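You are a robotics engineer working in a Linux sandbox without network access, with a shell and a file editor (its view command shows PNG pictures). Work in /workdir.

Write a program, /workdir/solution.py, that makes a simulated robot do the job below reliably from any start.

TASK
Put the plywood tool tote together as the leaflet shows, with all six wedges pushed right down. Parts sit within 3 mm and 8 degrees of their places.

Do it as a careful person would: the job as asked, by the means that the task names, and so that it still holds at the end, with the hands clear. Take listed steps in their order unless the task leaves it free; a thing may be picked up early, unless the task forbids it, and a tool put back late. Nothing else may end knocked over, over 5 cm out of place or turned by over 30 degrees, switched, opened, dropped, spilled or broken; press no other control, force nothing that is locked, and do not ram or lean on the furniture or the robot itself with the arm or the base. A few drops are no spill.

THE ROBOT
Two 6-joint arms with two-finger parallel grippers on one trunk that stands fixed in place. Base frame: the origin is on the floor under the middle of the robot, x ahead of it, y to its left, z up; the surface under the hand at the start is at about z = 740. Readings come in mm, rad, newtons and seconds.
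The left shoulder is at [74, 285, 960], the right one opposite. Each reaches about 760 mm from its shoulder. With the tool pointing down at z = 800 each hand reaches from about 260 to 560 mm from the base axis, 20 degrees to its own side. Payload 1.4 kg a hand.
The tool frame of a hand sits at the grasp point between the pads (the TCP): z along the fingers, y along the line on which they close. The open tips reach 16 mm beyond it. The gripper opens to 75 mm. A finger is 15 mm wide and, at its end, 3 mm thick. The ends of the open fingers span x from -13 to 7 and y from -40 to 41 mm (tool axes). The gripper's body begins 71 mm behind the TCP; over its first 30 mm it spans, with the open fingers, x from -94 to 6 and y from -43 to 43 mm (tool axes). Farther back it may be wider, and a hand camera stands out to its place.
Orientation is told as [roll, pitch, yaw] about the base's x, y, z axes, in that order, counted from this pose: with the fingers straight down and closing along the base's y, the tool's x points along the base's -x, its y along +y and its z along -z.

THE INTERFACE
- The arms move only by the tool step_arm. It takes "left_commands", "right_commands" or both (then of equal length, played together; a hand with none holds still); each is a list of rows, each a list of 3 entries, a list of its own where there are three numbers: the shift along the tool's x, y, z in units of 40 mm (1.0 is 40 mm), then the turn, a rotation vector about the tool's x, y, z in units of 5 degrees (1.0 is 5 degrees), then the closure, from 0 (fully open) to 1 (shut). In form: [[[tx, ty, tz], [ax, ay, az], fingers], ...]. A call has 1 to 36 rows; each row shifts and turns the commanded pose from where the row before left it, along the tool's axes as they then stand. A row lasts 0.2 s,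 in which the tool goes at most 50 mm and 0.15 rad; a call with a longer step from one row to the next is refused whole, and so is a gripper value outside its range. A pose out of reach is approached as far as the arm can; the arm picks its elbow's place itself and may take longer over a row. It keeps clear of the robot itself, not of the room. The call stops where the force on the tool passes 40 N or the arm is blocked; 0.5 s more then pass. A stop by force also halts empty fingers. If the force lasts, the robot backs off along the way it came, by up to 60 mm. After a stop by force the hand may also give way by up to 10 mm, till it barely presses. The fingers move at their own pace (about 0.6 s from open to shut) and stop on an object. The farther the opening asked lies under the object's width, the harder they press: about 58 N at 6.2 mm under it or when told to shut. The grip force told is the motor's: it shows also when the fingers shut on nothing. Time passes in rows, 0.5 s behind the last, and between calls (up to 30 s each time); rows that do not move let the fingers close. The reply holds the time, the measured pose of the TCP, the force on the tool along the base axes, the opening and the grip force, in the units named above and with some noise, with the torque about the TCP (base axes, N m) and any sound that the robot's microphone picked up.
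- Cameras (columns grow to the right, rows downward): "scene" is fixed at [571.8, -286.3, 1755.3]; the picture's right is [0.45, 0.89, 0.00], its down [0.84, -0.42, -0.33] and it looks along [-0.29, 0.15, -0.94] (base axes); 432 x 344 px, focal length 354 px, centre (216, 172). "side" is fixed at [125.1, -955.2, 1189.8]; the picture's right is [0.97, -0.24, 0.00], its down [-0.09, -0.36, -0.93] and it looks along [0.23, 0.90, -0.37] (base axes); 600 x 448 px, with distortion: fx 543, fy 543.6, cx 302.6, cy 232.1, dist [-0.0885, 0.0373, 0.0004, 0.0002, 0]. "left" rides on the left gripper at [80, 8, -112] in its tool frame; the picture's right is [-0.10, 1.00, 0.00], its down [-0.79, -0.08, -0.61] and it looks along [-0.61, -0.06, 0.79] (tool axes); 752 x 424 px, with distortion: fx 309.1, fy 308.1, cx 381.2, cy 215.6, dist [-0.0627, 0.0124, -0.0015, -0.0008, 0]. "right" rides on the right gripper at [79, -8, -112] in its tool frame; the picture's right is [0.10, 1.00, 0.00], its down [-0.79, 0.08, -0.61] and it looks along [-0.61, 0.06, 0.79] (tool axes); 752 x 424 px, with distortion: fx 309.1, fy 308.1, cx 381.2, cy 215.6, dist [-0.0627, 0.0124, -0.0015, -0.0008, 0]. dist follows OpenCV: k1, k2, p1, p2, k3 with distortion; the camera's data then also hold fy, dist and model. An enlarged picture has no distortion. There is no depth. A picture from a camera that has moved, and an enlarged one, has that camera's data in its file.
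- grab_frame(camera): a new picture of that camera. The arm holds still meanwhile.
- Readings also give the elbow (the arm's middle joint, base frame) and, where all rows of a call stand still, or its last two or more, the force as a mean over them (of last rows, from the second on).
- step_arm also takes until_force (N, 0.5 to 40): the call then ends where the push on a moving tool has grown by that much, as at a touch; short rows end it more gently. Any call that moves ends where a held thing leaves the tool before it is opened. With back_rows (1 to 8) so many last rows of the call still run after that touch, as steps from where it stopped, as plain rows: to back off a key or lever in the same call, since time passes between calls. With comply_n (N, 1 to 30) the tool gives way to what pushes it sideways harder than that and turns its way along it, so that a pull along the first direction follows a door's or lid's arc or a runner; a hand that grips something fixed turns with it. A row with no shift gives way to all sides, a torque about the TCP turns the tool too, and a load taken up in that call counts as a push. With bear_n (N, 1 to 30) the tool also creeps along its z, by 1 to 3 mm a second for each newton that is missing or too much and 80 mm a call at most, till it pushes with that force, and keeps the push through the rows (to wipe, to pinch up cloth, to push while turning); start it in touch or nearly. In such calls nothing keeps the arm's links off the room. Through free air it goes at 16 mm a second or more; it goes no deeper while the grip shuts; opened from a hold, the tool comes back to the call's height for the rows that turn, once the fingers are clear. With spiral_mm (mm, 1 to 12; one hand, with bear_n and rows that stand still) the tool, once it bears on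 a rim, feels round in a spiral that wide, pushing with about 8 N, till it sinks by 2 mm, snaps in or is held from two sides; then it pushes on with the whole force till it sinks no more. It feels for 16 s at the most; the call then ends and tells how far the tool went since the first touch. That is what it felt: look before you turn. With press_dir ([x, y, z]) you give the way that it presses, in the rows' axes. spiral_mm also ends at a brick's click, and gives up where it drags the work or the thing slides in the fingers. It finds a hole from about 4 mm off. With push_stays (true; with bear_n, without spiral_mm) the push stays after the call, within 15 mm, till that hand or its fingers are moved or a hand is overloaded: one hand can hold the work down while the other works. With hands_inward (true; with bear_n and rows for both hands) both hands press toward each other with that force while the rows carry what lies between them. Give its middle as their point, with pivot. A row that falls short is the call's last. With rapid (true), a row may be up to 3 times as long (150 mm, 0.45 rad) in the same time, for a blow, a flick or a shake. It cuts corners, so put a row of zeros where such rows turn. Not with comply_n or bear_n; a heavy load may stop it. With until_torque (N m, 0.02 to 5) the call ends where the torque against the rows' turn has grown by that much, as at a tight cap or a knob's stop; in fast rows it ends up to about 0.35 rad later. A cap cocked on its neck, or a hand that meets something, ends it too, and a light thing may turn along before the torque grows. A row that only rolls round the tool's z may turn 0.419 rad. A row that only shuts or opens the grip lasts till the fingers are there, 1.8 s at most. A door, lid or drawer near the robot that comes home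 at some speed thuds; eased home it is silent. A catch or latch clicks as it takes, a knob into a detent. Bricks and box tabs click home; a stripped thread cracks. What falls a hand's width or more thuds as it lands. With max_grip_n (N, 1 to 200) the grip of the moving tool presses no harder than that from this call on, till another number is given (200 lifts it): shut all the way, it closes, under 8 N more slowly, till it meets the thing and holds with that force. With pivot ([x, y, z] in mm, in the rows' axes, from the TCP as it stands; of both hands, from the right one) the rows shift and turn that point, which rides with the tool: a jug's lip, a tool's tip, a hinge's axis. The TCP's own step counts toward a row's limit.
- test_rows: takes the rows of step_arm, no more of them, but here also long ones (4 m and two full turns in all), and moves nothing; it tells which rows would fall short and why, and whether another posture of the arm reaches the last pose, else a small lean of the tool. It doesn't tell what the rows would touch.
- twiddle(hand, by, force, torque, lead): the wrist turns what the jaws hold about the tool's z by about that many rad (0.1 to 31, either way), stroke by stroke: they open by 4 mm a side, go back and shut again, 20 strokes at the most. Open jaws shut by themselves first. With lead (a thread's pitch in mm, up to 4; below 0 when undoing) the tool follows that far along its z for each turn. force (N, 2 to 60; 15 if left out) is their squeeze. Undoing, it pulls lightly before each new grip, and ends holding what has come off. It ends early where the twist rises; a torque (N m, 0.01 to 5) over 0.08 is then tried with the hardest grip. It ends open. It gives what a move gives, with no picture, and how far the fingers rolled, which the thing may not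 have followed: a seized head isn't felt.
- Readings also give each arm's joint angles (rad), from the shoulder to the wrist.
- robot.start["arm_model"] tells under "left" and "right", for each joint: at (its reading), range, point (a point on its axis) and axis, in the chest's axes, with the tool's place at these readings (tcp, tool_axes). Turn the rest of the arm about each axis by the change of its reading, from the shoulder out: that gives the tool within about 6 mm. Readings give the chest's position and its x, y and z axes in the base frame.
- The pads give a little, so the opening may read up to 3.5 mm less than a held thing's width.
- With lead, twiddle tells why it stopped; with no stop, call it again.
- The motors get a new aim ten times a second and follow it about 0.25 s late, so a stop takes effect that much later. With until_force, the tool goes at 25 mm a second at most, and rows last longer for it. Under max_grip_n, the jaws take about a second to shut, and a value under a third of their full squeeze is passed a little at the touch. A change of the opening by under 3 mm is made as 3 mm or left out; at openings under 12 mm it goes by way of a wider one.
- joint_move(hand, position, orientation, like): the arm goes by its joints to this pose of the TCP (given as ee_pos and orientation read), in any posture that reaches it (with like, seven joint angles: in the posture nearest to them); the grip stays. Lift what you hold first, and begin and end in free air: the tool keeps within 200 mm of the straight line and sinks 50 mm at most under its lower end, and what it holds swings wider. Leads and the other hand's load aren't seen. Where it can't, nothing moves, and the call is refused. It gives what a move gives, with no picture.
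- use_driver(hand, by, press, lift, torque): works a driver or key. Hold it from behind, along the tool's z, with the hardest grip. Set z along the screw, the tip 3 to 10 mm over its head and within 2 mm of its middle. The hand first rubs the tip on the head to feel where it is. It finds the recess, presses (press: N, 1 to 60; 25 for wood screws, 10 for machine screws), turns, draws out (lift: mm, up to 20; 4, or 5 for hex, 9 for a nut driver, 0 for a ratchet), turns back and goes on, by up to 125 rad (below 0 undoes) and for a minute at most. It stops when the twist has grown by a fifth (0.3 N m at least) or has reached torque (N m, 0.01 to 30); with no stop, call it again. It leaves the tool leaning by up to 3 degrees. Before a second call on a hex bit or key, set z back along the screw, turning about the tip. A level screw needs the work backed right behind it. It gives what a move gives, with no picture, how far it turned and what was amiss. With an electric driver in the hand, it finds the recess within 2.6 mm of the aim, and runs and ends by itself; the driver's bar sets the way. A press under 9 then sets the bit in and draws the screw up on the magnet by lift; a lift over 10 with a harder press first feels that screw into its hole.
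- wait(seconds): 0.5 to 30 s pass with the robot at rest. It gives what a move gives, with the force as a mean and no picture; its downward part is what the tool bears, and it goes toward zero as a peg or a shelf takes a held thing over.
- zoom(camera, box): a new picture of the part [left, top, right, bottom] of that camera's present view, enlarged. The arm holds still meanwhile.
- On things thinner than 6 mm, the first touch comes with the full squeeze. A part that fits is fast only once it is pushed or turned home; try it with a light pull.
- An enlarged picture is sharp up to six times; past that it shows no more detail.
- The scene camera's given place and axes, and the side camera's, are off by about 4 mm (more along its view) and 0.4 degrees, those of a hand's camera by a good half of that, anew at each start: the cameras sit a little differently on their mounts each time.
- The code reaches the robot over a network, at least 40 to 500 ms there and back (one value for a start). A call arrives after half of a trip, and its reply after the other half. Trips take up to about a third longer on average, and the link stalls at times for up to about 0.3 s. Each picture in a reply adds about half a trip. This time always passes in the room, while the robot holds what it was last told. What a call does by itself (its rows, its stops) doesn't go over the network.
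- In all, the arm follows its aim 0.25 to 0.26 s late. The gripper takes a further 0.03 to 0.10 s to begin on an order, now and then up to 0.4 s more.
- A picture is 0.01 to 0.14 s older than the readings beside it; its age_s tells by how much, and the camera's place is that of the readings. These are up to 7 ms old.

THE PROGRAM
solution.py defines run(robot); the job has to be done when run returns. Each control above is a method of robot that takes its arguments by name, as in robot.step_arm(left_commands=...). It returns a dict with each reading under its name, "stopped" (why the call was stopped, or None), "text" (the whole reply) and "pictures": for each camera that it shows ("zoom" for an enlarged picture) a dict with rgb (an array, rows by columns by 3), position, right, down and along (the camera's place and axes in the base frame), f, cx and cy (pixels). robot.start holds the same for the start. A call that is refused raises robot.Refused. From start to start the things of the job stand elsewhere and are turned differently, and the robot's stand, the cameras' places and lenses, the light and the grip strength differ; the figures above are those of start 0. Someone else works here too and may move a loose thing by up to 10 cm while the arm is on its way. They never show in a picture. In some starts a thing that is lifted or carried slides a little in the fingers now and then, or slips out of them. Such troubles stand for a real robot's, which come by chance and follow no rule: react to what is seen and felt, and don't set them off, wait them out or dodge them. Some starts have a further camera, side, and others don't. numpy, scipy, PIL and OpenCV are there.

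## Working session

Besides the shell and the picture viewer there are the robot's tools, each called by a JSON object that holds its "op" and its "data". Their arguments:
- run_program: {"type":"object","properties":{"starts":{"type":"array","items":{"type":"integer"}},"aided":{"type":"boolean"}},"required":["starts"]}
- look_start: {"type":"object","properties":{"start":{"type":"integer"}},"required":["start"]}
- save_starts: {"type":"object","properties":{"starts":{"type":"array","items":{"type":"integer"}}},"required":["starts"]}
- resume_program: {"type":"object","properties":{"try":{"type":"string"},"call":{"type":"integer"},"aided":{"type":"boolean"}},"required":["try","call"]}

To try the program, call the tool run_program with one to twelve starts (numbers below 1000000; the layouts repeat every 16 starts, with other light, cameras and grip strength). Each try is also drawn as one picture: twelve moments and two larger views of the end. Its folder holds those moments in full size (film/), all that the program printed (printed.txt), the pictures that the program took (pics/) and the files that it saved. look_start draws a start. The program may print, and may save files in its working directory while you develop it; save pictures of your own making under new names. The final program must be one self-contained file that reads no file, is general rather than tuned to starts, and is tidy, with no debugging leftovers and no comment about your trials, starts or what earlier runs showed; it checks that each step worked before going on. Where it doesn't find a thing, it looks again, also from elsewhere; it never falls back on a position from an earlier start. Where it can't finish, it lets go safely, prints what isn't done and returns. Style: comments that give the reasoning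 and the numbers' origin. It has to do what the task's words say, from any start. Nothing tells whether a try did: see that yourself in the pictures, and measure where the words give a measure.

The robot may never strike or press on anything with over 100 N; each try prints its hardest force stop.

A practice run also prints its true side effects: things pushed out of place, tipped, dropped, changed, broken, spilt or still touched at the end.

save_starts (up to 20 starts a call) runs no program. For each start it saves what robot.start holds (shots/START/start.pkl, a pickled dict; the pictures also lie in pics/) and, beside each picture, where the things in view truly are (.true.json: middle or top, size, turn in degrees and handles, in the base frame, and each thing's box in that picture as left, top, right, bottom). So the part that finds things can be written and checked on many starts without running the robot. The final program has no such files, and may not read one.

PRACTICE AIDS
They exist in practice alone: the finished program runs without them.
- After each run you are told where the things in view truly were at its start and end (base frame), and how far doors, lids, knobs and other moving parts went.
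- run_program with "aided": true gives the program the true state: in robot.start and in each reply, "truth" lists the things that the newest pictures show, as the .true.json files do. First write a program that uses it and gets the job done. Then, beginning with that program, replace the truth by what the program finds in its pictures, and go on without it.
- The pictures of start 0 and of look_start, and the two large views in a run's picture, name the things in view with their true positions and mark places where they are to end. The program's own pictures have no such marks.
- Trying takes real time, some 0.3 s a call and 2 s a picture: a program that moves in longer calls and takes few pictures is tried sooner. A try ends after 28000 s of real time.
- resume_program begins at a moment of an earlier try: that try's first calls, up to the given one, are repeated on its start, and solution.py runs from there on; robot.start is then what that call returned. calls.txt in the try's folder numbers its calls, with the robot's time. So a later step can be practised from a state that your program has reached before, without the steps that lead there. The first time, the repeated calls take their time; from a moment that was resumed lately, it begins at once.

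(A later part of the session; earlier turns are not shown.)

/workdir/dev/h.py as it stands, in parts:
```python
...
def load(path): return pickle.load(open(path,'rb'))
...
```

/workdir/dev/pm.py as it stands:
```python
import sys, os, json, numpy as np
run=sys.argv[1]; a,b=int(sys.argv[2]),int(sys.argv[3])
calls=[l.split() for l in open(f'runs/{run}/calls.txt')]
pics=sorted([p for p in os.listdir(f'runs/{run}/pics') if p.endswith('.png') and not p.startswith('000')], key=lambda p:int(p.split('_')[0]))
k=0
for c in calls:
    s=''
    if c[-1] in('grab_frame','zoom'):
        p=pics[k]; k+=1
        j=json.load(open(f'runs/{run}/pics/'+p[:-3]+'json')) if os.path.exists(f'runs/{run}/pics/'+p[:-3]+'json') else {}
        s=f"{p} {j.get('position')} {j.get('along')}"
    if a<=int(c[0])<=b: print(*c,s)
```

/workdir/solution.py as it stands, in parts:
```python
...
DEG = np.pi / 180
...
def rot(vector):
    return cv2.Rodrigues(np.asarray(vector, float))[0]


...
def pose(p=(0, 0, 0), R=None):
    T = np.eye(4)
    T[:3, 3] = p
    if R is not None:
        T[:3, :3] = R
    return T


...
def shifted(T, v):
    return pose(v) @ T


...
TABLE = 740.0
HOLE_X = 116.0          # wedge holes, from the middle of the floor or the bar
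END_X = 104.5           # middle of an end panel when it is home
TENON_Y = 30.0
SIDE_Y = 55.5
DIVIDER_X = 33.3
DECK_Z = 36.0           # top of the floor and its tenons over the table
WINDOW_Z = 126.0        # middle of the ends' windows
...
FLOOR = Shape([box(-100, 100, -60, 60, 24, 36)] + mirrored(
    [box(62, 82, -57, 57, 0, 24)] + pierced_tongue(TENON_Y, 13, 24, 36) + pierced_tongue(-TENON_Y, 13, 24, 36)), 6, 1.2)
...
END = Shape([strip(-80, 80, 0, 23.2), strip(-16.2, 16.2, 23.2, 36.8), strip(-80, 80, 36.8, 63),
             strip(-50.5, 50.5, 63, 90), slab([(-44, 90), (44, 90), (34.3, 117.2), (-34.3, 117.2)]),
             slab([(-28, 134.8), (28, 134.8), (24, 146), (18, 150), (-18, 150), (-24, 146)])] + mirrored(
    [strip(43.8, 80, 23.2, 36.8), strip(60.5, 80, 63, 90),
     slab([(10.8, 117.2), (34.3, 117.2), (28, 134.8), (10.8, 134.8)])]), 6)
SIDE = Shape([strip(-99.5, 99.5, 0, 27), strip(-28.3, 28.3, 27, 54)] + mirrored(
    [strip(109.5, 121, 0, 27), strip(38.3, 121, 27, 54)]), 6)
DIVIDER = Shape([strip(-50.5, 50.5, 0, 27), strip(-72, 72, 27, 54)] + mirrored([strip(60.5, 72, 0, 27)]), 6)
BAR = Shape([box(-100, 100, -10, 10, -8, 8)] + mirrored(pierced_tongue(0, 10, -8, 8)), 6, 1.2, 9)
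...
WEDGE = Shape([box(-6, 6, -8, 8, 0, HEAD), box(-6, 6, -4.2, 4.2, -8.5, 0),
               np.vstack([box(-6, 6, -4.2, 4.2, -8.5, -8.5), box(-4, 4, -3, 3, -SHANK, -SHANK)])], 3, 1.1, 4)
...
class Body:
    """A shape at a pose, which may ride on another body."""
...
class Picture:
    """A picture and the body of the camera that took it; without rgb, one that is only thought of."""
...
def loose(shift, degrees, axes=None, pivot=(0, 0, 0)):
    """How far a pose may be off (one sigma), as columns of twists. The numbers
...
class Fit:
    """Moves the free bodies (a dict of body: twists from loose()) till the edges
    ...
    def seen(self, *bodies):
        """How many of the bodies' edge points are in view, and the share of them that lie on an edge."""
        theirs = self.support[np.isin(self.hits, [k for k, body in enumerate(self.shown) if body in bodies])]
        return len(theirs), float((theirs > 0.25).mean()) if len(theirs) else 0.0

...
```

View /workdir/runs/055_start416/film.png

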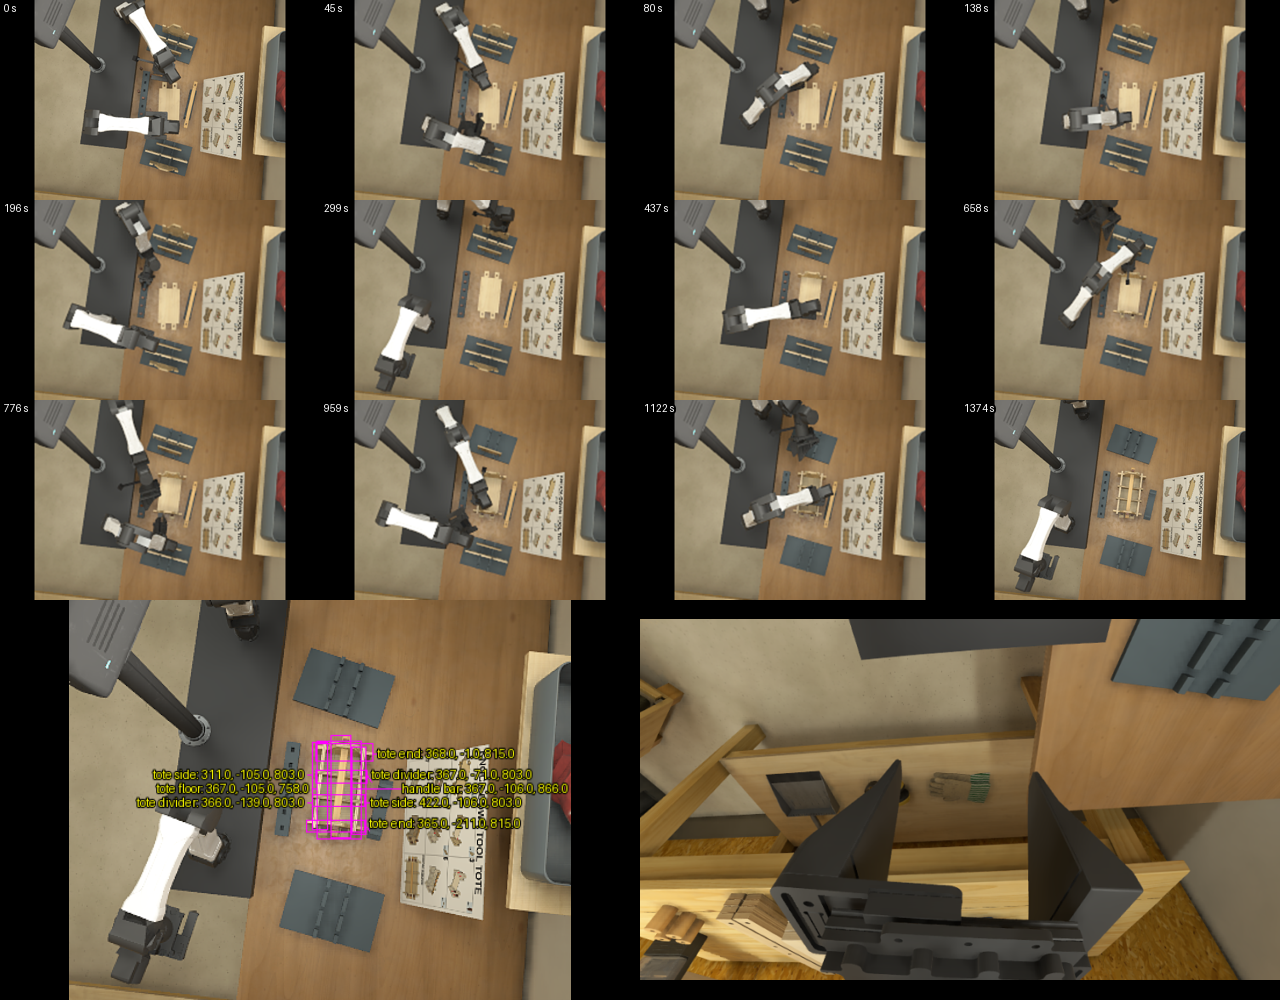

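View /workdir/runs/055_start414/film.png

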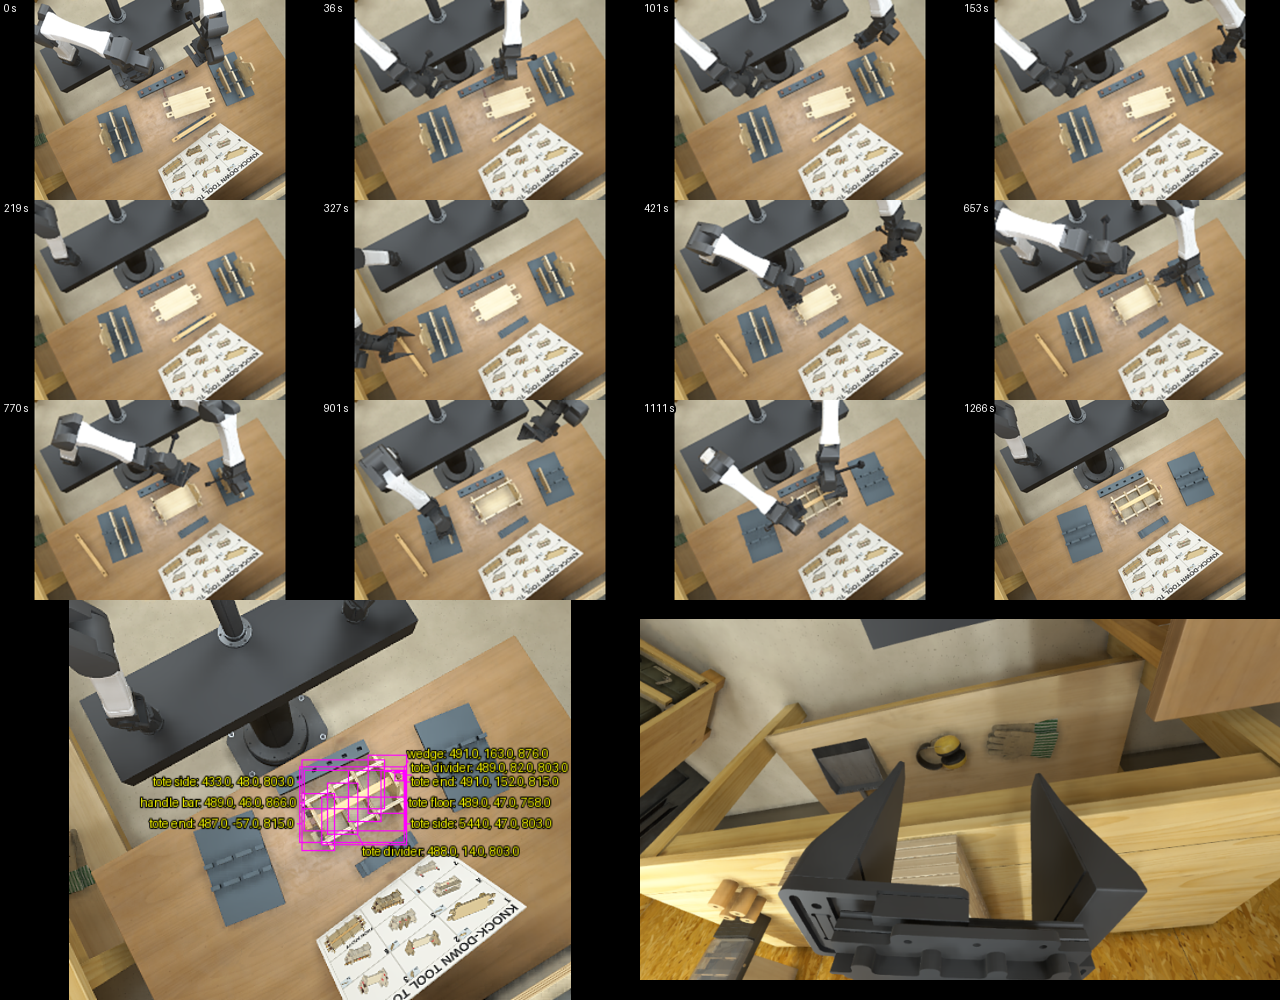

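View /workdir/runs/055_start415/film.png

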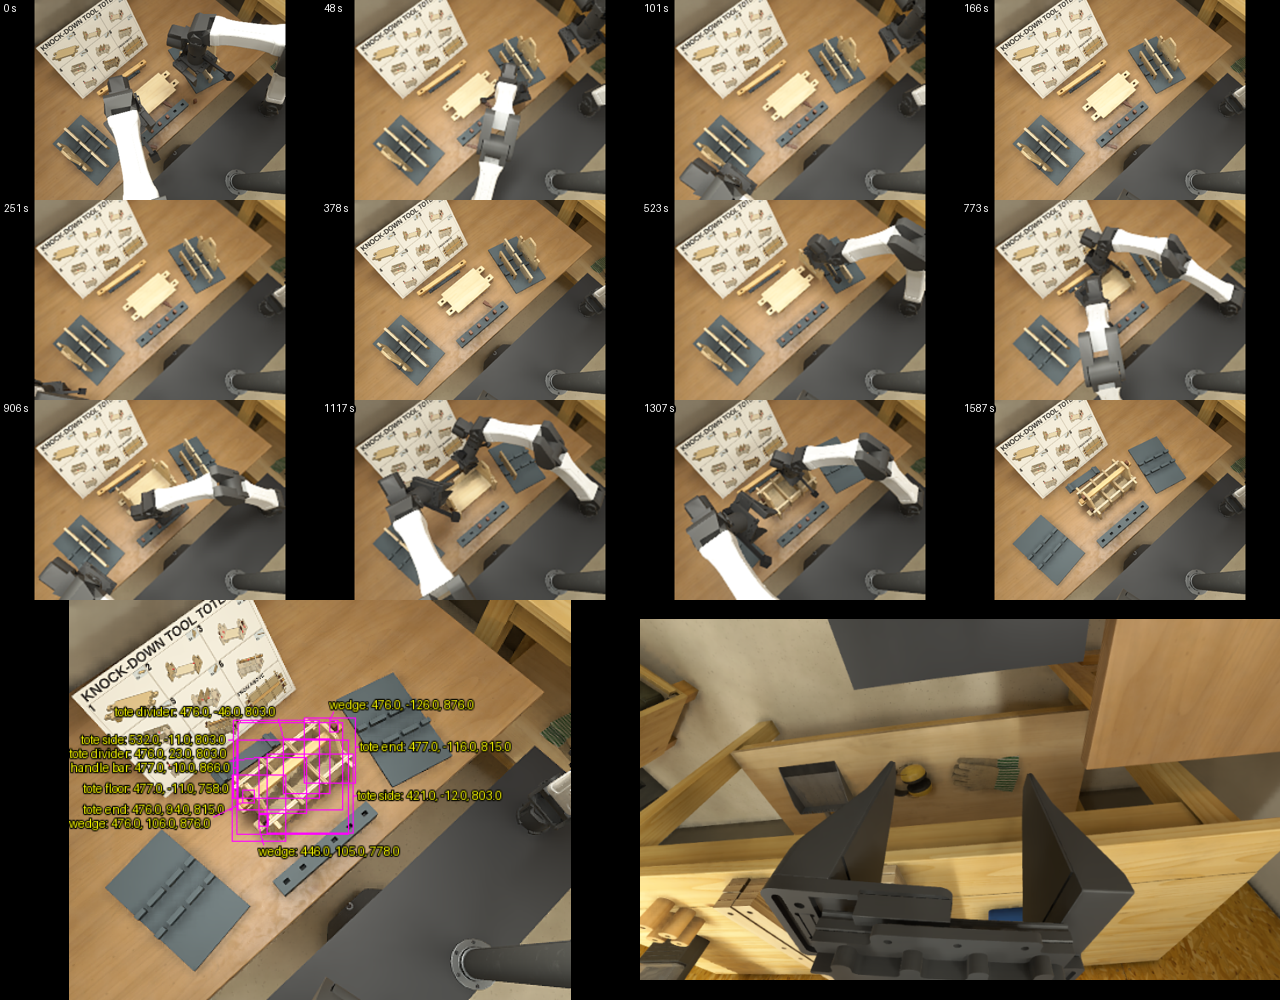

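```bash
cd /workdir && python - <<'EOF'
from PIL import Image
im=Image.open('runs/055_start416/pics/910_right.png').convert('RGB'); print(im.size)
a=im.resize((752,424)); b=im.crop((250,90,500,330)).resize((1000,960),Image.LANCZOS)
M=Image.new('RGB',(1000,424+960)); M.paste(a,(0,0)); M.paste(b,(0,424)); M.save('tmp/w416.png')
EOF
grep -n "fallen short" -B16 -A4 src/e_arm.py | sed -n 1,90p
```

```text
(752, 424)
228-    def run(self, path):
229-        """Plays aims, one a row. Returns why it was stopped, or None."""
230-        poses = [forward(self.aim, self.foot)[0]]
231-        for a, b in zip([self.aim] + list(path), path):
232-            step = difference(forward(b, self.foot)[0], poses[-1])
233-            count = int(max(norm(step[:3]) / 45, norm(step[3:]) / 0.135)) + 1     # a tenth under a row's limits
234-            poses += list(forward(a + np.outer(np.arange(1, count + 1) / count, b - a), self.foot)[0])
235-        steps = [inv(a) @ b for a, b in zip(poses, poses[1:])]
236-        rows = [[(s[:3, 3] / 40).tolist(), (rotvec(s) / (5 * DEG)).tolist(), 1 - self.opening / 75] for s in steps]
237-        for first in range(0, len(rows), 36):
238-            reply = self.robot.step_arm(**{self.side + "_commands": rows[first:first + 36]})
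239-            self.aim = inverse(poses[min(first + 36, len(rows))], self.foot)
240-            self.note(reply)
241-            self.other.note(reply)
242-            if reply["stopped"] or "out of reach" in reply["text"]:
243-                self.reset_aim()
244:                return reply["stopped"] or f"the {self.side} hand has fallen short of its aim"
245-        return None
246-
247-    def reset_aim(self):
248-        """After a stop or a row that fell short the aim is unknown; a move by the joints to where
```

View /workdir/tmp/w416.png

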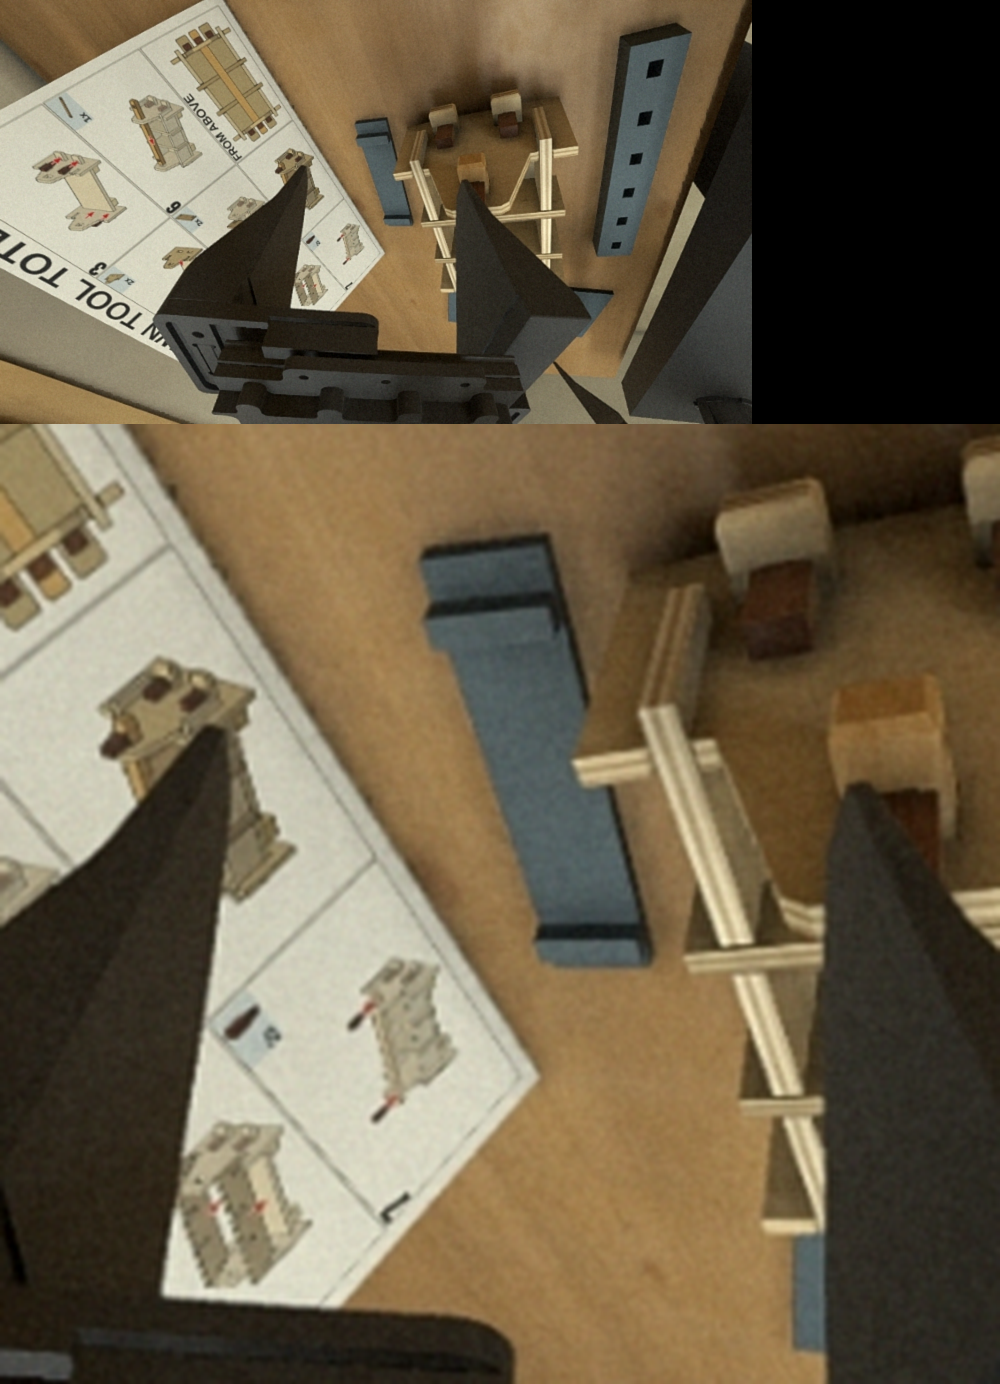

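```bash
cd /workdir && cat runs/055_start416/pics/910_right.json; python - <<'EOF'
from PIL import Image, ImageEnhance
im=Image.open('runs/055_start416/pics/910_right.png').convert('RGB')
b=im.crop((415,80,535,150)).resize((1200,700),Image.LANCZOS)
ImageEnhance.Brightness(b).enhance(1.7).save('tmp/w416b.png')
EOF
sed -n 1,110p src/c_fit.py; grep -n "def seats" -A42 src/i_plan.py
```

```text
{"position": [324.6, -377.8, 1060.2], "right": [-0.8718, 0.4309, -0.2332], "down": [0.1379, 0.6726, 0.7271], "along": [0.4701, 0.6017, -0.6458], "f": 309.1, "cx": 381.2, "cy": 215.6, "fy": 308.1, "dist": [-0.0627, 0.0124, -0.0015, -0.0008, 0], "model": "radial", "age_s": 0.02}# ---------------------------------------------------------------------------
# Fitting the models' edges to pictures
# ---------------------------------------------------------------------------

class Picture:
    """A picture and the body of the camera that took it; without rgb, one that is only thought of."""

    def __init__(self, data, camera):
        self.camera, self.rgb = camera, data.get("rgb")
        self.f = np.array([data["f"], data.get("fy") or data["f"]], float)
        # The given centre counts from the picture's corner, arrays from the first pixel's middle.
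        self.centre = np.array([data["cx"], data["cy"]], float) - 0.5
        self.dist = np.array(data["dist"], float) if data.get("dist") is not None else np.zeros(5)
        self.size = np.array(data["size"] if self.rgb is None else self.rgb.shape[1::-1])
        if self.rgb is not None:
            # Logarithms make an edge in shadow as strong as one in the light. Shadows
            # hardly change the two colour ratios, so these count for more.
            r, g, b = cv2.split(np.log(cv2.GaussianBlur(self.rgb.astype(np.float32), (0, 0), 0.7) + 25))
            self.tones = cv2.merge([(r + g + b) / 3, 1.2 * (r - b), 1.2 * (r - g)])

    def fixed(self):
        """The picture with a camera of its own, which stays where it is when the hand moves on."""
        picture = copy.copy(self)
        picture.camera = Body(self.camera.name, None, self.camera.T)
        return picture

    def project(self, points):
        """Pixels and depths of points of the base frame."""
        local = apply(inv(self.camera.T), points)
        depth = local[..., 2]
        xy = np.clip(local[..., :2] / np.maximum(depth, 1.0)[..., None], -2, 2)
        x, y = xy[..., 0], xy[..., 1]
        k1, k2, p1, p2, k3 = self.dist
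        r2 = x * x + y * y
        radial = 1 + r2 * (k1 + r2 * (k2 + r2 * k3))
        bent = np.stack([x * radial + 2 * p1 * x * y + p2 * (r2 + 2 * x * x),
                         y * radial + p1 * (r2 + 2 * y * y) + 2 * p2 * x * y], -1)
        return bent * self.f + self.centre, depth

    def within(self, pixels, depth, border=2):
        return (depth > 25) & (pixels > border).all(-1) & (pixels < self.size - 1 - border).all(-1)

    def rays(self, pixels):
        """Directions, in the base frame, of pixels (n, 2)."""
        K = np.array([[self.f[0], 0, self.centre[0]], [0, self.f[1], self.centre[1]], [0, 0, 1]])
        xy = cv2.undistortPoints(np.asarray(pixels, float).reshape(-1, 1, 2), K, self.dist)[:, 0]
        return np.c_[xy, np.ones(len(xy))] @ self.camera.T[:3, :3].T

    def sample(self, image, pixels):
        pixels = pixels.astype(np.float32)
        return cv2.remap(image, pixels[..., 0], pixels[..., 1], cv2.INTER_LINEAR, borderMode=cv2.BORDER_REPLICATE)


def lens_of(data):
    return {**{key: data.get(key) for key in ("f", "fy", "cx", "cy", "dist")}, "size": data["rgb"].shape[1::-1]}


def unhidden(eye, points, bodies):
    """Which points none of the bodies hides from the eye."""
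    seen = np.ones(len(points), bool)
    rays = points - eye
    lengths = norm(rays, axis=1)
    for body in bodies:
        T = body.T
        middle = apply(T, body.shape.middle) - eye
        nearest = rays * (np.clip(rays @ middle / lengths ** 2, 0, 1))[:, None]
        near = seen & (norm(nearest - middle, axis=1) < body.shape.radius + body.margin + 1)
        if near.any():
            back = inv(T)
            seen[near] = ~body.shape.hides(apply(back, eye), apply(back, points[near]), body.margin)
    return seen


def loose(shift, degrees, axes=None, pivot=(0, 0, 0)):
    """How far a pose may be off (one sigma), as columns of twists. The numbers
    hold along and about the given axes; the turns go round pivot, which is
    told from the body's origin in base axes."""
    axes = np.eye(3) if axes is None else axes[:3, :3]
    shift, turn = np.broadcast_to(shift, 3), np.broadcast_to(degrees, 3) * DEG
    columns = [np.r_[axes[:, i] * shift[i], 0, 0, 0] for i in range(3) if shift[i]]
    columns += [turn[i] * np.r_[cross(np.asarray(pivot, float), axes[:, i]), axes[:, i]] for i in range(3) if turn[i]]
    return np.array(columns).T


def on_table(shift, degrees):
    return loose((shift, shift, 0), (0, 0, degrees))


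class Fit:
    """Moves the free bodies (a dict of body: twists from loose()) till the edges
    of the shown bodies lie on edges in the pictures. Ply layers and shadows give
    false edges, so each model point keeps several candidates, and many poses
    are tried before the best few are polished."""

    PEAKS = 6           # candidate edges kept for a model point
    CLUTTER = 0.25      # strength that explains a point no better than chance
    WEIGHT = 0.25       # neighbouring points share their errors, so each counts a quarter

    def __init__(self, pictures, shown, hiding, free, tries=3):
        self.pictures, self.shown, self.hiding = pictures, shown, hiding
        self.free = sorted(free, key=lambda b: sum(b.rides_on(other) for other in free))
        self.basis = [free[b] for b in self.free]
        self.before = [(b.local, b.T[:3, :3]) for b in self.free]
        ends = np.cumsum([0] + [b.shape[1] for b in self.basis])
        self.spans = [slice(a, b) for a, b in zip(ends, ends[1:])]
        self.size = ends[-1]
        self.random = np.random.default_rng(0)
        if tries:
            self._solve(tries)

283:    def seats(self):
284-        """The leaflet's steps 2 to 7; within a step the order is free, and the bar may go in from either end."""
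285-        floor, across = self.floor, rot(Z * np.pi / 2)
286-        return [[Seat("end", END, floor, pose((s * END_X, 0, 0), across), -s * X) for s in (1, -1)],
287-                [Seat("wedge", WEDGE, floor, pose((s * HOLE_X, t * TENON_Y, DECK_Z)))
288-                 for s in (1, -1) for t in (1, -1)],
289-                [Seat("side", SIDE, floor, pose((0, s * SIDE_Y, DECK_Z))) for s in (-1, 1)],
290-                [Seat("divider", DIVIDER, floor, pose((s * DIVIDER_X, 0, DECK_Z), across)) for s in (1, -1)],
291-                [Seat("bar", BAR, floor, pose((0, 0, WINDOW_Z)), s * X) for s in (1, -1)],
292-                [Seat("wedge", WEDGE, self.bar, pose((s * HOLE_X, 0, 8))) for s in (1, -1)]]
293-
294-    def is_wedged(self, seat):
295-        """Whether a wedge holds the end of the tote that the seat is at."""
296-        return any(wedge.is_done() and wedge.local[0, 3] * seat.local[0, 3] > 0 for wedge in self.steps[1])
297-
298-    def spare_parts(self, shape):
299-        return [part for part in self.of(shape) if not any(seat.part is part for step in self.steps for seat in step)]
300-
301-    def open_seats(self):
302-        """What is left of the first step that isn't done."""
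303-        for step in self.steps:
304-            todo = [seat for seat in step if not seat.is_done()]
305-            if len(todo) > (step[0].kind == "bar"):
306-                return todo
307-        return []
308-
309-    def rest_seats(self):
310-        """Places to lay the bar down: on the table, or on its rest."""
311-        places = [Body("table", None, T) for T in self.clearings(BAR, LIES[BAR][:1])[:25]]
312-        seats = [Seat("rest", BAR, place, np.eye(4), cost=self.brink(place.T)) for place in places]
313-        return seats + [Seat("rest", BAR, self.rest, pose(27 * Z))]
314-
315-    def table_seats(self, lies):
316-        return [Seat("table", WEDGE, Body("table"), T, cost=self.brink(T)) for T in self.clearings(WEDGE, lies)[:90]]
317-
318-    def brink(self, T):
319-        """A cost for a place near the table's edge, over which a part that slips out might roll."""
320-        return np.clip((90 - np.abs(T[:2, 3] - self.table_top).min()) / 40, 0, 2)
321-
322-    def clearings(self, shape, lies):
323-        """Poses on the table that are well away from all else and from the tote to come."""
324-        low, high = self.table_top
325-        places = self.random.uniform((*low, -np.pi), (600, high[1], np.pi), (int(25 * shape.radius), 3))
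```

View /workdir/tmp/w416b.png

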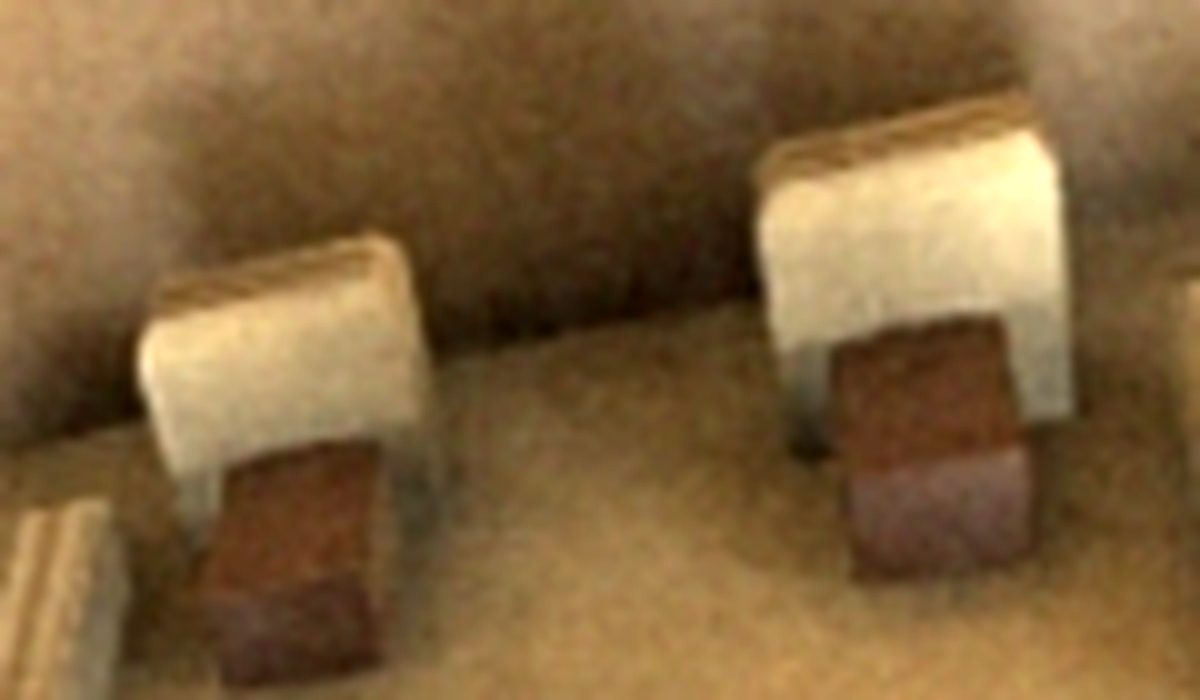

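```bash
cd /workdir && cat > tmp/m416.py <<'EOF'
import sys, json, numpy as np, importlib.util
sp=importlib.util.spec_from_file_location('s','/workdir/solution.py'); s=importlib.util.module_from_spec(sp); sp.loader.exec_module(s)
from PIL import Image
globals().update({k:v for k,v in vars(s).items() if not k.startswith('__')})
d=json.load(open('runs/055_start416/pics/910_right.json')); d['rgb']=np.array(Image.open('runs/055_start416/pics/910_right.png').convert('RGB'))
cam=Body('c',None,pose(d['position'],np.array([d['right'],d['down'],d['along']]).T))
F=pose((367,-105.5,TABLE),rot(Z*-91*DEG)); ac=rot(Z*np.pi/2)
T=[Body('floor',FLOOR,F)]+[Body('end',END,F@pose((k*END_X,0,0),ac)) for k in(1,-1)]+[Body('side',SIDE,F@pose((0,k*SIDE_Y,DECK_Z))) for k in(1,-1)]
T+=[Body('div',DIVIDER,F@pose((k*DIVIDER_X,0,DECK_Z),ac)) for k in(1,-1)]+[Body('bar',BAR,F@pose((0,0,WINDOW_Z)))]
W=[Body('w',WEDGE,F@pose((HOLE_X,k*TENON_Y,DECK_Z))) for k in(1,-1)]
p=Picture(d,cam)
for sg in (1,.5,.2):
    f=Fit([p],T,T+W,{cam:loose(12*sg,3*sg)},6); print(f.seen(*T))
for w in W:
    home=w.T
    for up in (0,3,6):
        w.T=shifted(home,up*Z)
        f=Fit([p],[w],T+W,{w:loose((.4,.4,4),.5)},4)
        print(home[:3,3].round(),'start',up,'-> above its seat',(w.T[2,3]-home[2,3]).round(2),f.seen(w),round(f.score,1))
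    w.T=home
EOF
python tmp/m416.py
```

```text
(994, 0.6881287726358148)
(994, 0.6861167002012073)
(994, 0.6871227364185111)
[ 395. -222.  776.] start 0 -> above its seat 0.47 (53, 0.9622641509433962) 17.1
[ 395. -222.  776.] start 3 -> above its seat 0.66 (53, 0.9622641509433962) 17.0
[ 395. -222.  776.] start 6 -> above its seat 0.85 (53, 0.9811320754716981) 16.3
[ 335. -221.  776.] start 0 -> above its seat 1.19 (40, 0.975) 10.6
[ 335. -221.  776.] start 3 -> above its seat 1.37 (40, 0.975) 10.6
[ 335. -221.  776.] start 6 -> above its seat 1.56 (40, 0.95) 10.0
```

```bash
cd /workdir && for s in 412 413 415 416 418 420; do echo == $s; grep -n "joint_move" runs/055_start$s/calls.txt | head -8; done
```

```text
== 412
388:388 621.6 s joint_move
== 413
119:119 190.7 s joint_move
== 415
60:60 114.4 s joint_move
76:76 155.5 s joint_move
91:91 194.9 s joint_move
129:129 270.4 s joint_move
536:536 1065.9 s joint_move
797:797 1510.4 s joint_move
== 416
182:182 265.7 s joint_move
310:310 503.7 s joint_move
523:523 897.8 s joint_move
== 418
412:412 729.8 s joint_move
586:586 1022.4 s joint_move
589:589 1026.1 s joint_move
== 420
312:312 599.3 s joint_move
636:636 1190.1 s joint_move
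```

```bash
cd /workdir && python dev/pm.py 055_start415 524 545 | cut -c1-120; echo; python dev/pm.py 055_start415 784 806 | cut -c1-120; echo; python dev/pm.py 055_start413 105 128 | cut -c1-120; grep -n "has met something" -B14 -A3 src/e_arm.py; sed -n 247,262p src/e_arm.py
```

```text
524 1039.5 s step_arm 
525 1039.9 s grab_frame 573_right.png [266.5, -260.6, 859.7] [0.9748, -0.1854, -0.1237]
526 1043.5 s step_arm 
527 1046.1 s step_arm 
528 1048.7 s step_arm 
529 1049.1 s grab_frame 577_right.png [287.6, -261.6, 829.1] [0.9735, -0.1874, -0.1312]
530 1050.7 s step_arm 
531 1053.0 s step_arm 
532 1053.5 s grab_frame 580_right.png [285.3, -262.4, 859.8] [0.9737, -0.1856, -0.1319]
533 1055.8 s step_arm 
534 1059.7 s step_arm 
535 1064.8 s step_arm 
536 1065.9 s joint_move 
537 1067.2 s step_arm 
538 1067.6 s grab_frame 587_right.png [533.5, -148.8, 992.0] [-0.0253, 0.9836, -0.1787]
539 1069.8 s step_arm 
540 1073.4 s step_arm 
541 1073.8 s grab_frame 590_left.png [325.0, 144.7, 1131.1] [0.7432, -0.3338, -0.5798]
542 1074.7 s grab_frame 591_right.png [535.0, -145.4, 921.6] [-0.0274, 0.9824, -0.185]
543 1075.4 s zoom 592_zoom.png [325.0, 144.7, 1131.2] [0.7433, -0.334, -0.5795]
544 1078.5 s step_arm 
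545 1081.0 s step_arm 

784 1489.6 s step_arm 
785 1490.0 s zoom 840_zoom.png [480.0, -271.3, 902.9] [-0.0561, 0.9957, 0.0731]
786 1490.6 s zoom 841_zoom.png [321.8, -49.9, 1218.5] [0.7012, -0.1797, -0.69]
787 1493.2 s step_arm 
788 1493.6 s zoom 843_zoom.png [478.1, -273.9, 898.6] [-0.0502, 0.9971, 0.0571]
789 1494.2 s zoom 844_zoom.png [321.6, -49.9, 1218.7] [0.7013, -0.1801, -0.6897]
790 1496.1 s step_arm 
791 1497.4 s step_arm 
792 1499.2 s step_arm 
793 1499.7 s zoom 848_zoom.png [476.3, -296.3, 912.8] [-0.0525, 0.9969, 0.0583]
794 1500.3 s zoom 849_zoom.png [321.4, -49.8, 1218.9] [0.7016, -0.1806, -0.6893]
795 1504.1 s step_arm 
796 1509.2 s step_arm 
797 1510.4 s joint_move 
798 1511.5 s step_arm 
799 1511.9 s grab_frame 854_left.png [325.1, 247.7, 820.7] [-0.0693, -0.9966, 0.044]
800 1512.5 s zoom 855_zoom.png [325.0, 247.7, 820.7] [-0.0693, -0.9966, 0.044]
801 1515.5 s step_arm 
802 1515.9 s zoom 857_zoom.png [322.1, 221.3, 800.7] [-0.0618, -0.9962, 0.0615]
803 1519.0 s step_arm 
804 1519.4 s zoom 859_zoom.png [319.5, 209.6, 790.1] [-0.0621, -0.9964, 0.0572]
805 1521.2 s step_arm 
806 1523.5 s step_arm 

105 162.5 s zoom 127_zoom.png [266.9, -66.8, 1872.9] [0.1696, 0.0274, -0.9851]
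106 162.8 s zoom 128_zoom.png [266.9, -66.8, 1872.9] [0.1696, 0.0274, -0.9851]
107 163.2 s zoom 129_zoom.png [266.9, -66.8, 1872.9] [0.1696, 0.0274, -0.9851]
108 172.0 s step_arm 
109 172.2 s grab_frame 132_right.png [483.2, 33.7, 904.8] [0.5879, -0.5389, -0.6033]
110 174.4 s step_arm 
111 174.6 s grab_frame 134_right.png [504.7, 35.0, 875.4] [0.5838, -0.5494, -0.5979]
112 177.4 s step_arm 
113 179.7 s step_arm 
114 179.8 s grab_frame 137_right.png [514.0, 34.8, 853.3] [0.5852, -0.5457, -0.5998]
115 181.0 s step_arm 
116 183.0 s step_arm 
117 183.2 s grab_frame 141_right.png [514.9, 33.0, 883.1] [0.5932, -0.5405, -0.5965]
118 189.8 s step_arm 
119 190.7 s joint_move 
120 191.5 s step_arm 
121 191.7 s grab_frame 145_right.png [288.9, -717.7, 941.0] [0.6125, 0.2676, -0.7438]
122 192.1 s grab_frame 146_right.png [288.9, -717.8, 941.1] [0.6129, 0.2672, -0.7436]
123 192.3 s zoom 147_zoom.png [266.9, -66.8, 1872.9] [0.1696, 0.0274, -0.9851]
124 194.1 s step_arm 
125 194.2 s grab_frame 150_right.png [290.9, -719.0, 889.8] [0.613, 0.2671, -0.7437]
126 197.2 s step_arm 
127 197.3 s grab_frame 152_right.png [291.6, -718.1, 871.8] [0.6066, 0.2787, -0.7446]
128 198.5 s step_arm 
324-        spoke = radius * unit(cross(axis, X + Z))       # neither an upright nor a level axis lies along this
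325-        circle = [np.r_[rot(axis * row * np.pi / 4) @ spoke, 0, 0, 0] for row in rows]
326-        swings = np.linalg.solve(jacobian(self.q, self.foot), np.transpose(circle)).T + np.outer((-1) ** rows, SHAKE)
327-        return self.run(self.aim + size[:, None] * swings)
328-
329-    def settle(self, T, miss, tries=3):
330-        """Comes to rest at T, again and again till miss() is under 1."""
331-        for _ in range(tries):
332-            stopped = self.line(T, 10, 1.0, 6)
333-            if stopped:
334-                return stopped
335-            if miss() < 1:
336-                break
337-            if norm(self.hand.T[:3, 3] - T[:3, 3]) > 12:        # twice what friction and load explain
338:                return "the hand has met something"
339-            # What is left is part load and part chance, so only a share of it goes into the bias.
340-            self.bias = np.clip(self.bias + 0.7 * (self.angles(T) - self.q), -1.5 * DEG, 1.5 * DEG)
341-        return None
    def reset_aim(self):
        """After a stop or a row that fell short the aim is unknown; a move by the joints to where
        the hand is sets it anew."""
        self.aim, self.bias, self.push = self.q, np.zeros(6), np.zeros(6)
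        T = forward(self.q, self.foot)[0]
        orientation = Rotation.from_matrix(T[:3, :3] @ TOOL_DOWN).as_euler("xyz")
        try:
            self.note(self.robot.joint_move(hand=self.side, position=T[:3, 3].tolist(),
                                            orientation=orientation.tolist(), like=self.joints))
        except self.robot.Refused:
            pass

    def follow(self, corners, room):
        """Moves by the joints through the corners. The arm trails by over a row and so cuts
        them; that is why it goes more slowly where room(angles) is scarce."""
        # The robot keeps off its body with the fingers as a call finds them.
```

```bash
cd /workdir && python dev/pm.py 055_start415 50 140 | cut -c1-120 | grep -v " zoom " | awk '{printf "%s | ", $0; if (NR%2==0) print ""}'; echo; for s in 413 415 418 420; do echo == $s; python dev/pm.py 055_start$s 0 2000 | grep "_scene" | awk '{printf "%s:%ss:%s ", $1,$2,$5}'; echo; done
```

```text
50 85.3 s step_arm  | 52 101.1 s step_arm  | 
53 102.7 s step_arm  | 54 107.3 s step_arm  | 
55 107.7 s grab_frame 069_right.png [185.2, 80.4, 923.4] [0.5573, 0.4629, -0.6893] | 57 111.0 s step_arm  | 
59 113.2 s step_arm  | 60 114.4 s joint_move  | 
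61 116.7 s step_arm  | 62 120.5 s step_arm  | 
63 127.8 s step_arm  | 64 128.2 s grab_frame 081_scene.png [146.6, 216.2, 1744.0] [0.254, -0.2284, -0.9399] | 
70 148.5 s step_arm  | 71 148.9 s grab_frame 089_right.png [171.1, 90.5, 922.4] [0.5657, 0.4915, -0.6623] | 
73 152.2 s step_arm  | 75 154.4 s step_arm  | 
76 155.5 s joint_move  | 77 157.8 s step_arm  | 
78 165.0 s step_arm  | 79 165.5 s grab_frame 098_scene.png [146.6, 216.2, 1744.0] [0.254, -0.2284, -0.9399] | 
85 187.7 s step_arm  | 86 188.1 s grab_frame 106_right.png [171.2, 90.4, 923.6] [0.5651, 0.4881, -0.6651] | 
88 191.4 s step_arm  | 90 193.7 s step_arm  | 
91 194.9 s joint_move  | 92 197.0 s step_arm  | 
93 204.2 s step_arm  | 94 204.7 s grab_frame 115_scene.png [146.6, 216.2, 1744.0] [0.254, -0.2284, -0.9399] | 
100 224.6 s step_arm  | 101 225.0 s grab_frame 123_left.png [184.5, 84.7, 919.2] [0.5843, 0.3341, -0.7396] | 
103 228.3 s step_arm  | 105 231.7 s step_arm  | 
106 234.2 s step_arm  | 108 236.2 s step_arm  | 
109 238.5 s step_arm  | 111 244.1 s step_arm  | 
112 244.5 s grab_frame 135_left.png [315.8, 443.6, 947.1] [0.4246, 0.5482, -0.7205] | 114 247.1 s step_arm  | 
115 247.5 s grab_frame 138_left.png [313.9, 443.0, 885.3] [0.4228, 0.5478, -0.7219] | 117 251.2 s step_arm  | 
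119 253.2 s step_arm  | 120 254.5 s step_arm  | 
121 256.3 s step_arm  | 123 263.2 s step_arm  | 
124 263.6 s grab_frame 148_left.png [251.4, 360.6, 799.9] [0.603, 0.7966, -0.043] | 126 266.8 s step_arm  | 
128 269.3 s step_arm  | 129 270.4 s joint_move  | 
130 272.8 s step_arm  | 131 275.2 s step_arm  | 
132 278.8 s step_arm  | 133 279.3 s grab_frame 158_scene.png [146.6, 216.2, 1744.0] [0.254, -0.2284, -0.9399] | 
139 287.4 s step_arm  | 140 287.8 s grab_frame 165_left.png [265.2, 371.4, 819.0] [0.6026, 0.7889, -0.1205] | 

== 413
3:7.9s:004_scene.png 82:122.1s:100_scene.png 102:161.7s:124_scene.png 
== 415
3:8.7s:004_scene.png 64:128.2s:081_scene.png 79:165.5s:098_scene.png 94:204.7s:115_scene.png 133:279.3s:158_scene.png 181:377.7s:211_scene.png 
== 418
3:8.6s:004_scene.png 119:197.4s:145_scene.png 138:232.1s:166_scene.png 
== 420
3:9.2s:004_scene.png 146:260.4s:176_scene.png 606:1127.0s:661_scene.png 
```

```bash
cd /workdir && python dev/pm.py 055_start415 122 147 | cut -c1-110; python dev/pm.py 055_start413 66 84 | cut -c1-110; python dev/pm.py 055_start418 108 121 | cut -c1-110
```

```text
122 256.7 s zoom 146_zoom.png [309.2, 438.9, 889.7] [0.4074, 0.5252, -0.7472]
123 263.2 s step_arm 
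124 263.6 s grab_frame 148_left.png [251.4, 360.6, 799.9] [0.603, 0.7966, -0.043]
125 264.2 s zoom 149_zoom.png [251.5, 360.6, 800.0] [0.6031, 0.7965, -0.0429]
126 266.8 s step_arm 
127 267.3 s zoom 152_zoom.png [269.1, 380.0, 779.0] [0.6067, 0.7941, -0.0357]
128 269.3 s step_arm 
129 270.4 s joint_move 
130 272.8 s step_arm 
131 275.2 s step_arm 
132 278.8 s step_arm 
133 279.3 s grab_frame 158_scene.png [146.6, 216.2, 1744.0] [0.254, -0.2284, -0.9399]
134 279.9 s zoom 159_zoom.png [146.6, 216.2, 1744.0] [0.254, -0.2284, -0.9399]
135 280.6 s zoom 160_zoom.png [146.6, 216.2, 1744.0] [0.254, -0.2284, -0.9399]
136 281.4 s zoom 161_zoom.png [146.6, 216.2, 1744.0] [0.254, -0.2284, -0.9399]
137 282.1 s zoom 162_zoom.png [146.6, 216.2, 1744.0] [0.254, -0.2284, -0.9399]
138 282.7 s zoom 163_zoom.png [146.6, 216.2, 1744.0] [0.254, -0.2284, -0.9399]
139 287.4 s step_arm 
140 287.8 s grab_frame 165_left.png [265.2, 371.4, 819.0] [0.6026, 0.7889, -0.1205]
141 288.4 s zoom 166_zoom.png [265.2, 371.3, 818.9] [0.6026, 0.7889, -0.1206]
142 291.0 s step_arm 
143 291.4 s zoom 168_zoom.png [276.4, 389.0, 794.4] [0.6029, 0.7882, -0.1237]
144 294.5 s step_arm 
145 297.1 s step_arm 
146 297.5 s zoom 172_zoom.png [284.4, 400.6, 780.2] [0.597, 0.7929, -0.1221]
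147 299.1 s step_arm 
66 89.2 s step_arm 
67 90.7 s step_arm 
68 90.9 s zoom 081_zoom.png [374.1, -230.6, 961.1] [0.0089, 0.0895, -0.996]
69 97.9 s step_arm 
70 98.0 s grab_frame 084_right.png [450.3, -260.1, 929.0] [-0.0155, 0.7449, -0.667]
71 100.3 s step_arm 
72 100.5 s grab_frame 086_right.png [450.0, -256.0, 893.3] [-0.0321, 0.7389, -0.6731]
73 103.3 s step_arm 
74 103.5 s grab_frame 089_right.png [451.0, -252.1, 873.0] [-0.0299, 0.7386, -0.6734]
75 104.7 s step_arm 
76 107.4 s step_arm 
77 108.4 s step_arm 
78 109.3 s step_arm 
79 110.9 s step_arm 
80 115.4 s step_arm 
81 121.9 s step_arm 
82 122.1 s grab_frame 100_scene.png [266.9, -66.8, 1872.9] [0.1696, 0.0274, -0.9851]
83 122.3 s zoom 101_zoom.png [266.9, -66.8, 1872.9] [0.1696, 0.0274, -0.9851]
84 122.7 s zoom 102_zoom.png [266.9, -66.8, 1872.9] [0.1696, 0.0274, -0.9851]
108 173.7 s zoom 132_zoom.png [363.2, 47.0, 855.8] [-0.017, -0.9755, -0.2194]
109 176.4 s step_arm 
110 176.8 s zoom 134_zoom.png [361.7, 49.1, 843.1] [-0.0195, -0.9723, -0.2333]
111 178.3 s step_arm 
112 179.6 s step_arm 
113 181.4 s step_arm 
114 181.8 s zoom 139_zoom.png [360.3, 63.1, 868.3] [-0.0207, -0.9724, -0.2324]
115 185.3 s step_arm 
116 185.7 s grab_frame 141_left.png [511.1, 251.7, 941.8] [-0.0579, -0.6492, -0.7585]
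117 193.3 s step_arm 
118 197.1 s step_arm 
119 197.4 s grab_frame 145_scene.png [-17.9, 105.2, 2131.7] [0.3032, -0.0925, -0.9484]
120 198.0 s zoom 146_zoom.png [-17.9, 105.2, 2131.7] [0.3032, -0.0925, -0.9484]
121 198.8 s zoom 147_zoom.png [-17.9, 105.2, 2131.7] [0.3032, -0.0925, -0.9484]
```

```bash
cd /workdir && A=runs/055_start415/pics; B=runs/055_start413/pics; python mont.py tmp/mk.png 3 0.6 $A/148_left.png $A/152_zoom.png $A/165_left.png $A/172_zoom.png $A/115_scene.png $A/158_scene.png $B/089_right.png $B/004_scene.png $B/100_scene.png; grep -n "def line" -A42 src/e_arm.py
```

```text
301:    def line(self, T, pace=20.0, shake=0.0, calm=0, force=np.zeros(3), point=None):
302-        """Moves straight to the true pose T at pace mm a row, shaking the aim by a share of SHAKE;
303-        calm more rows let the shaking die down there. It then presses at the point with force (N)."""
304-        start = self.hand.T
305-        way = difference(T, start)
306-        count = int(max(norm(way[:3]), 300 * norm(way[3:])) / pace) + 1
307-        path = [self.angles(twisted(start, way * share)) for share in eased(count)]
308-        path = np.array(path + path[-1:] * (calm + bool(shake)))
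309-        push = self.yielding(path[-1], force, FINGERTIP * T[:3, 2] if point is None else point - T[:3, 3])
310-        J = jacobian(path[-1], self.foot)
311-        # The soft wrist needs an aim far beyond the touch; at 120 mm or 20 degrees the robot calls it blocked.
312-        push /= max(1, norm(J[:3] @ push) / 85, norm(J[3:] @ push) / (14 * DEG))
313-        swings = np.r_[np.full(count, shake), np.linspace(shake, 0.2 * shake, calm), [0] * bool(shake)]
314-        swings *= (-1) ** np.arange(len(path))
315-        rising = np.minimum(np.arange(1, len(path) + 1) / min(max(count, 4), len(path)), 1)
316-        pushes, self.push = self.push + np.outer(rising, push - self.push), push
317-        lead = np.outer(np.arange(len(path)) < count, LEAD * np.tanh((path[-1] - self.q) / (0.4 * DEG)))
318-        return self.run(path + self.allowance(path[-1]) + np.outer(swings, SHAKE) + lead + pushes)
319-
320-    def stir(self, axis, radius):
321-        """Takes the aim twice round a circle about the axis, as one feels for an opening."""
322-        rows = np.arange(1, 21)
323-        size = np.minimum(np.minimum(rows, rows[-1] - rows) / 3, 1)
324-        spoke = radius * unit(cross(axis, X + Z))       # neither an upright nor a level axis lies along this
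325-        circle = [np.r_[rot(axis * row * np.pi / 4) @ spoke, 0, 0, 0] for row in rows]
326-        swings = np.linalg.solve(jacobian(self.q, self.foot), np.transpose(circle)).T + np.outer((-1) ** rows, SHAKE)
327-        return self.run(self.aim + size[:, None] * swings)
328-
329-    def settle(self, T, miss, tries=3):
330-        """Comes to rest at T, again and again till miss() is under 1."""
331-        for _ in range(tries):
332-            stopped = self.line(T, 10, 1.0, 6)
333-            if stopped:
334-                return stopped
335-            if miss() < 1:
336-                break
337-            if norm(self.hand.T[:3, 3] - T[:3, 3]) > 12:        # twice what friction and load explain
338-                return "the hand has met something"
339-            # What is left is part load and part chance, so only a share of it goes into the bias.
340-            self.bias = np.clip(self.bias + 0.7 * (self.angles(T) - self.q), -1.5 * DEG, 1.5 * DEG)
341-        return None
342-
343-    def relax(self):
```

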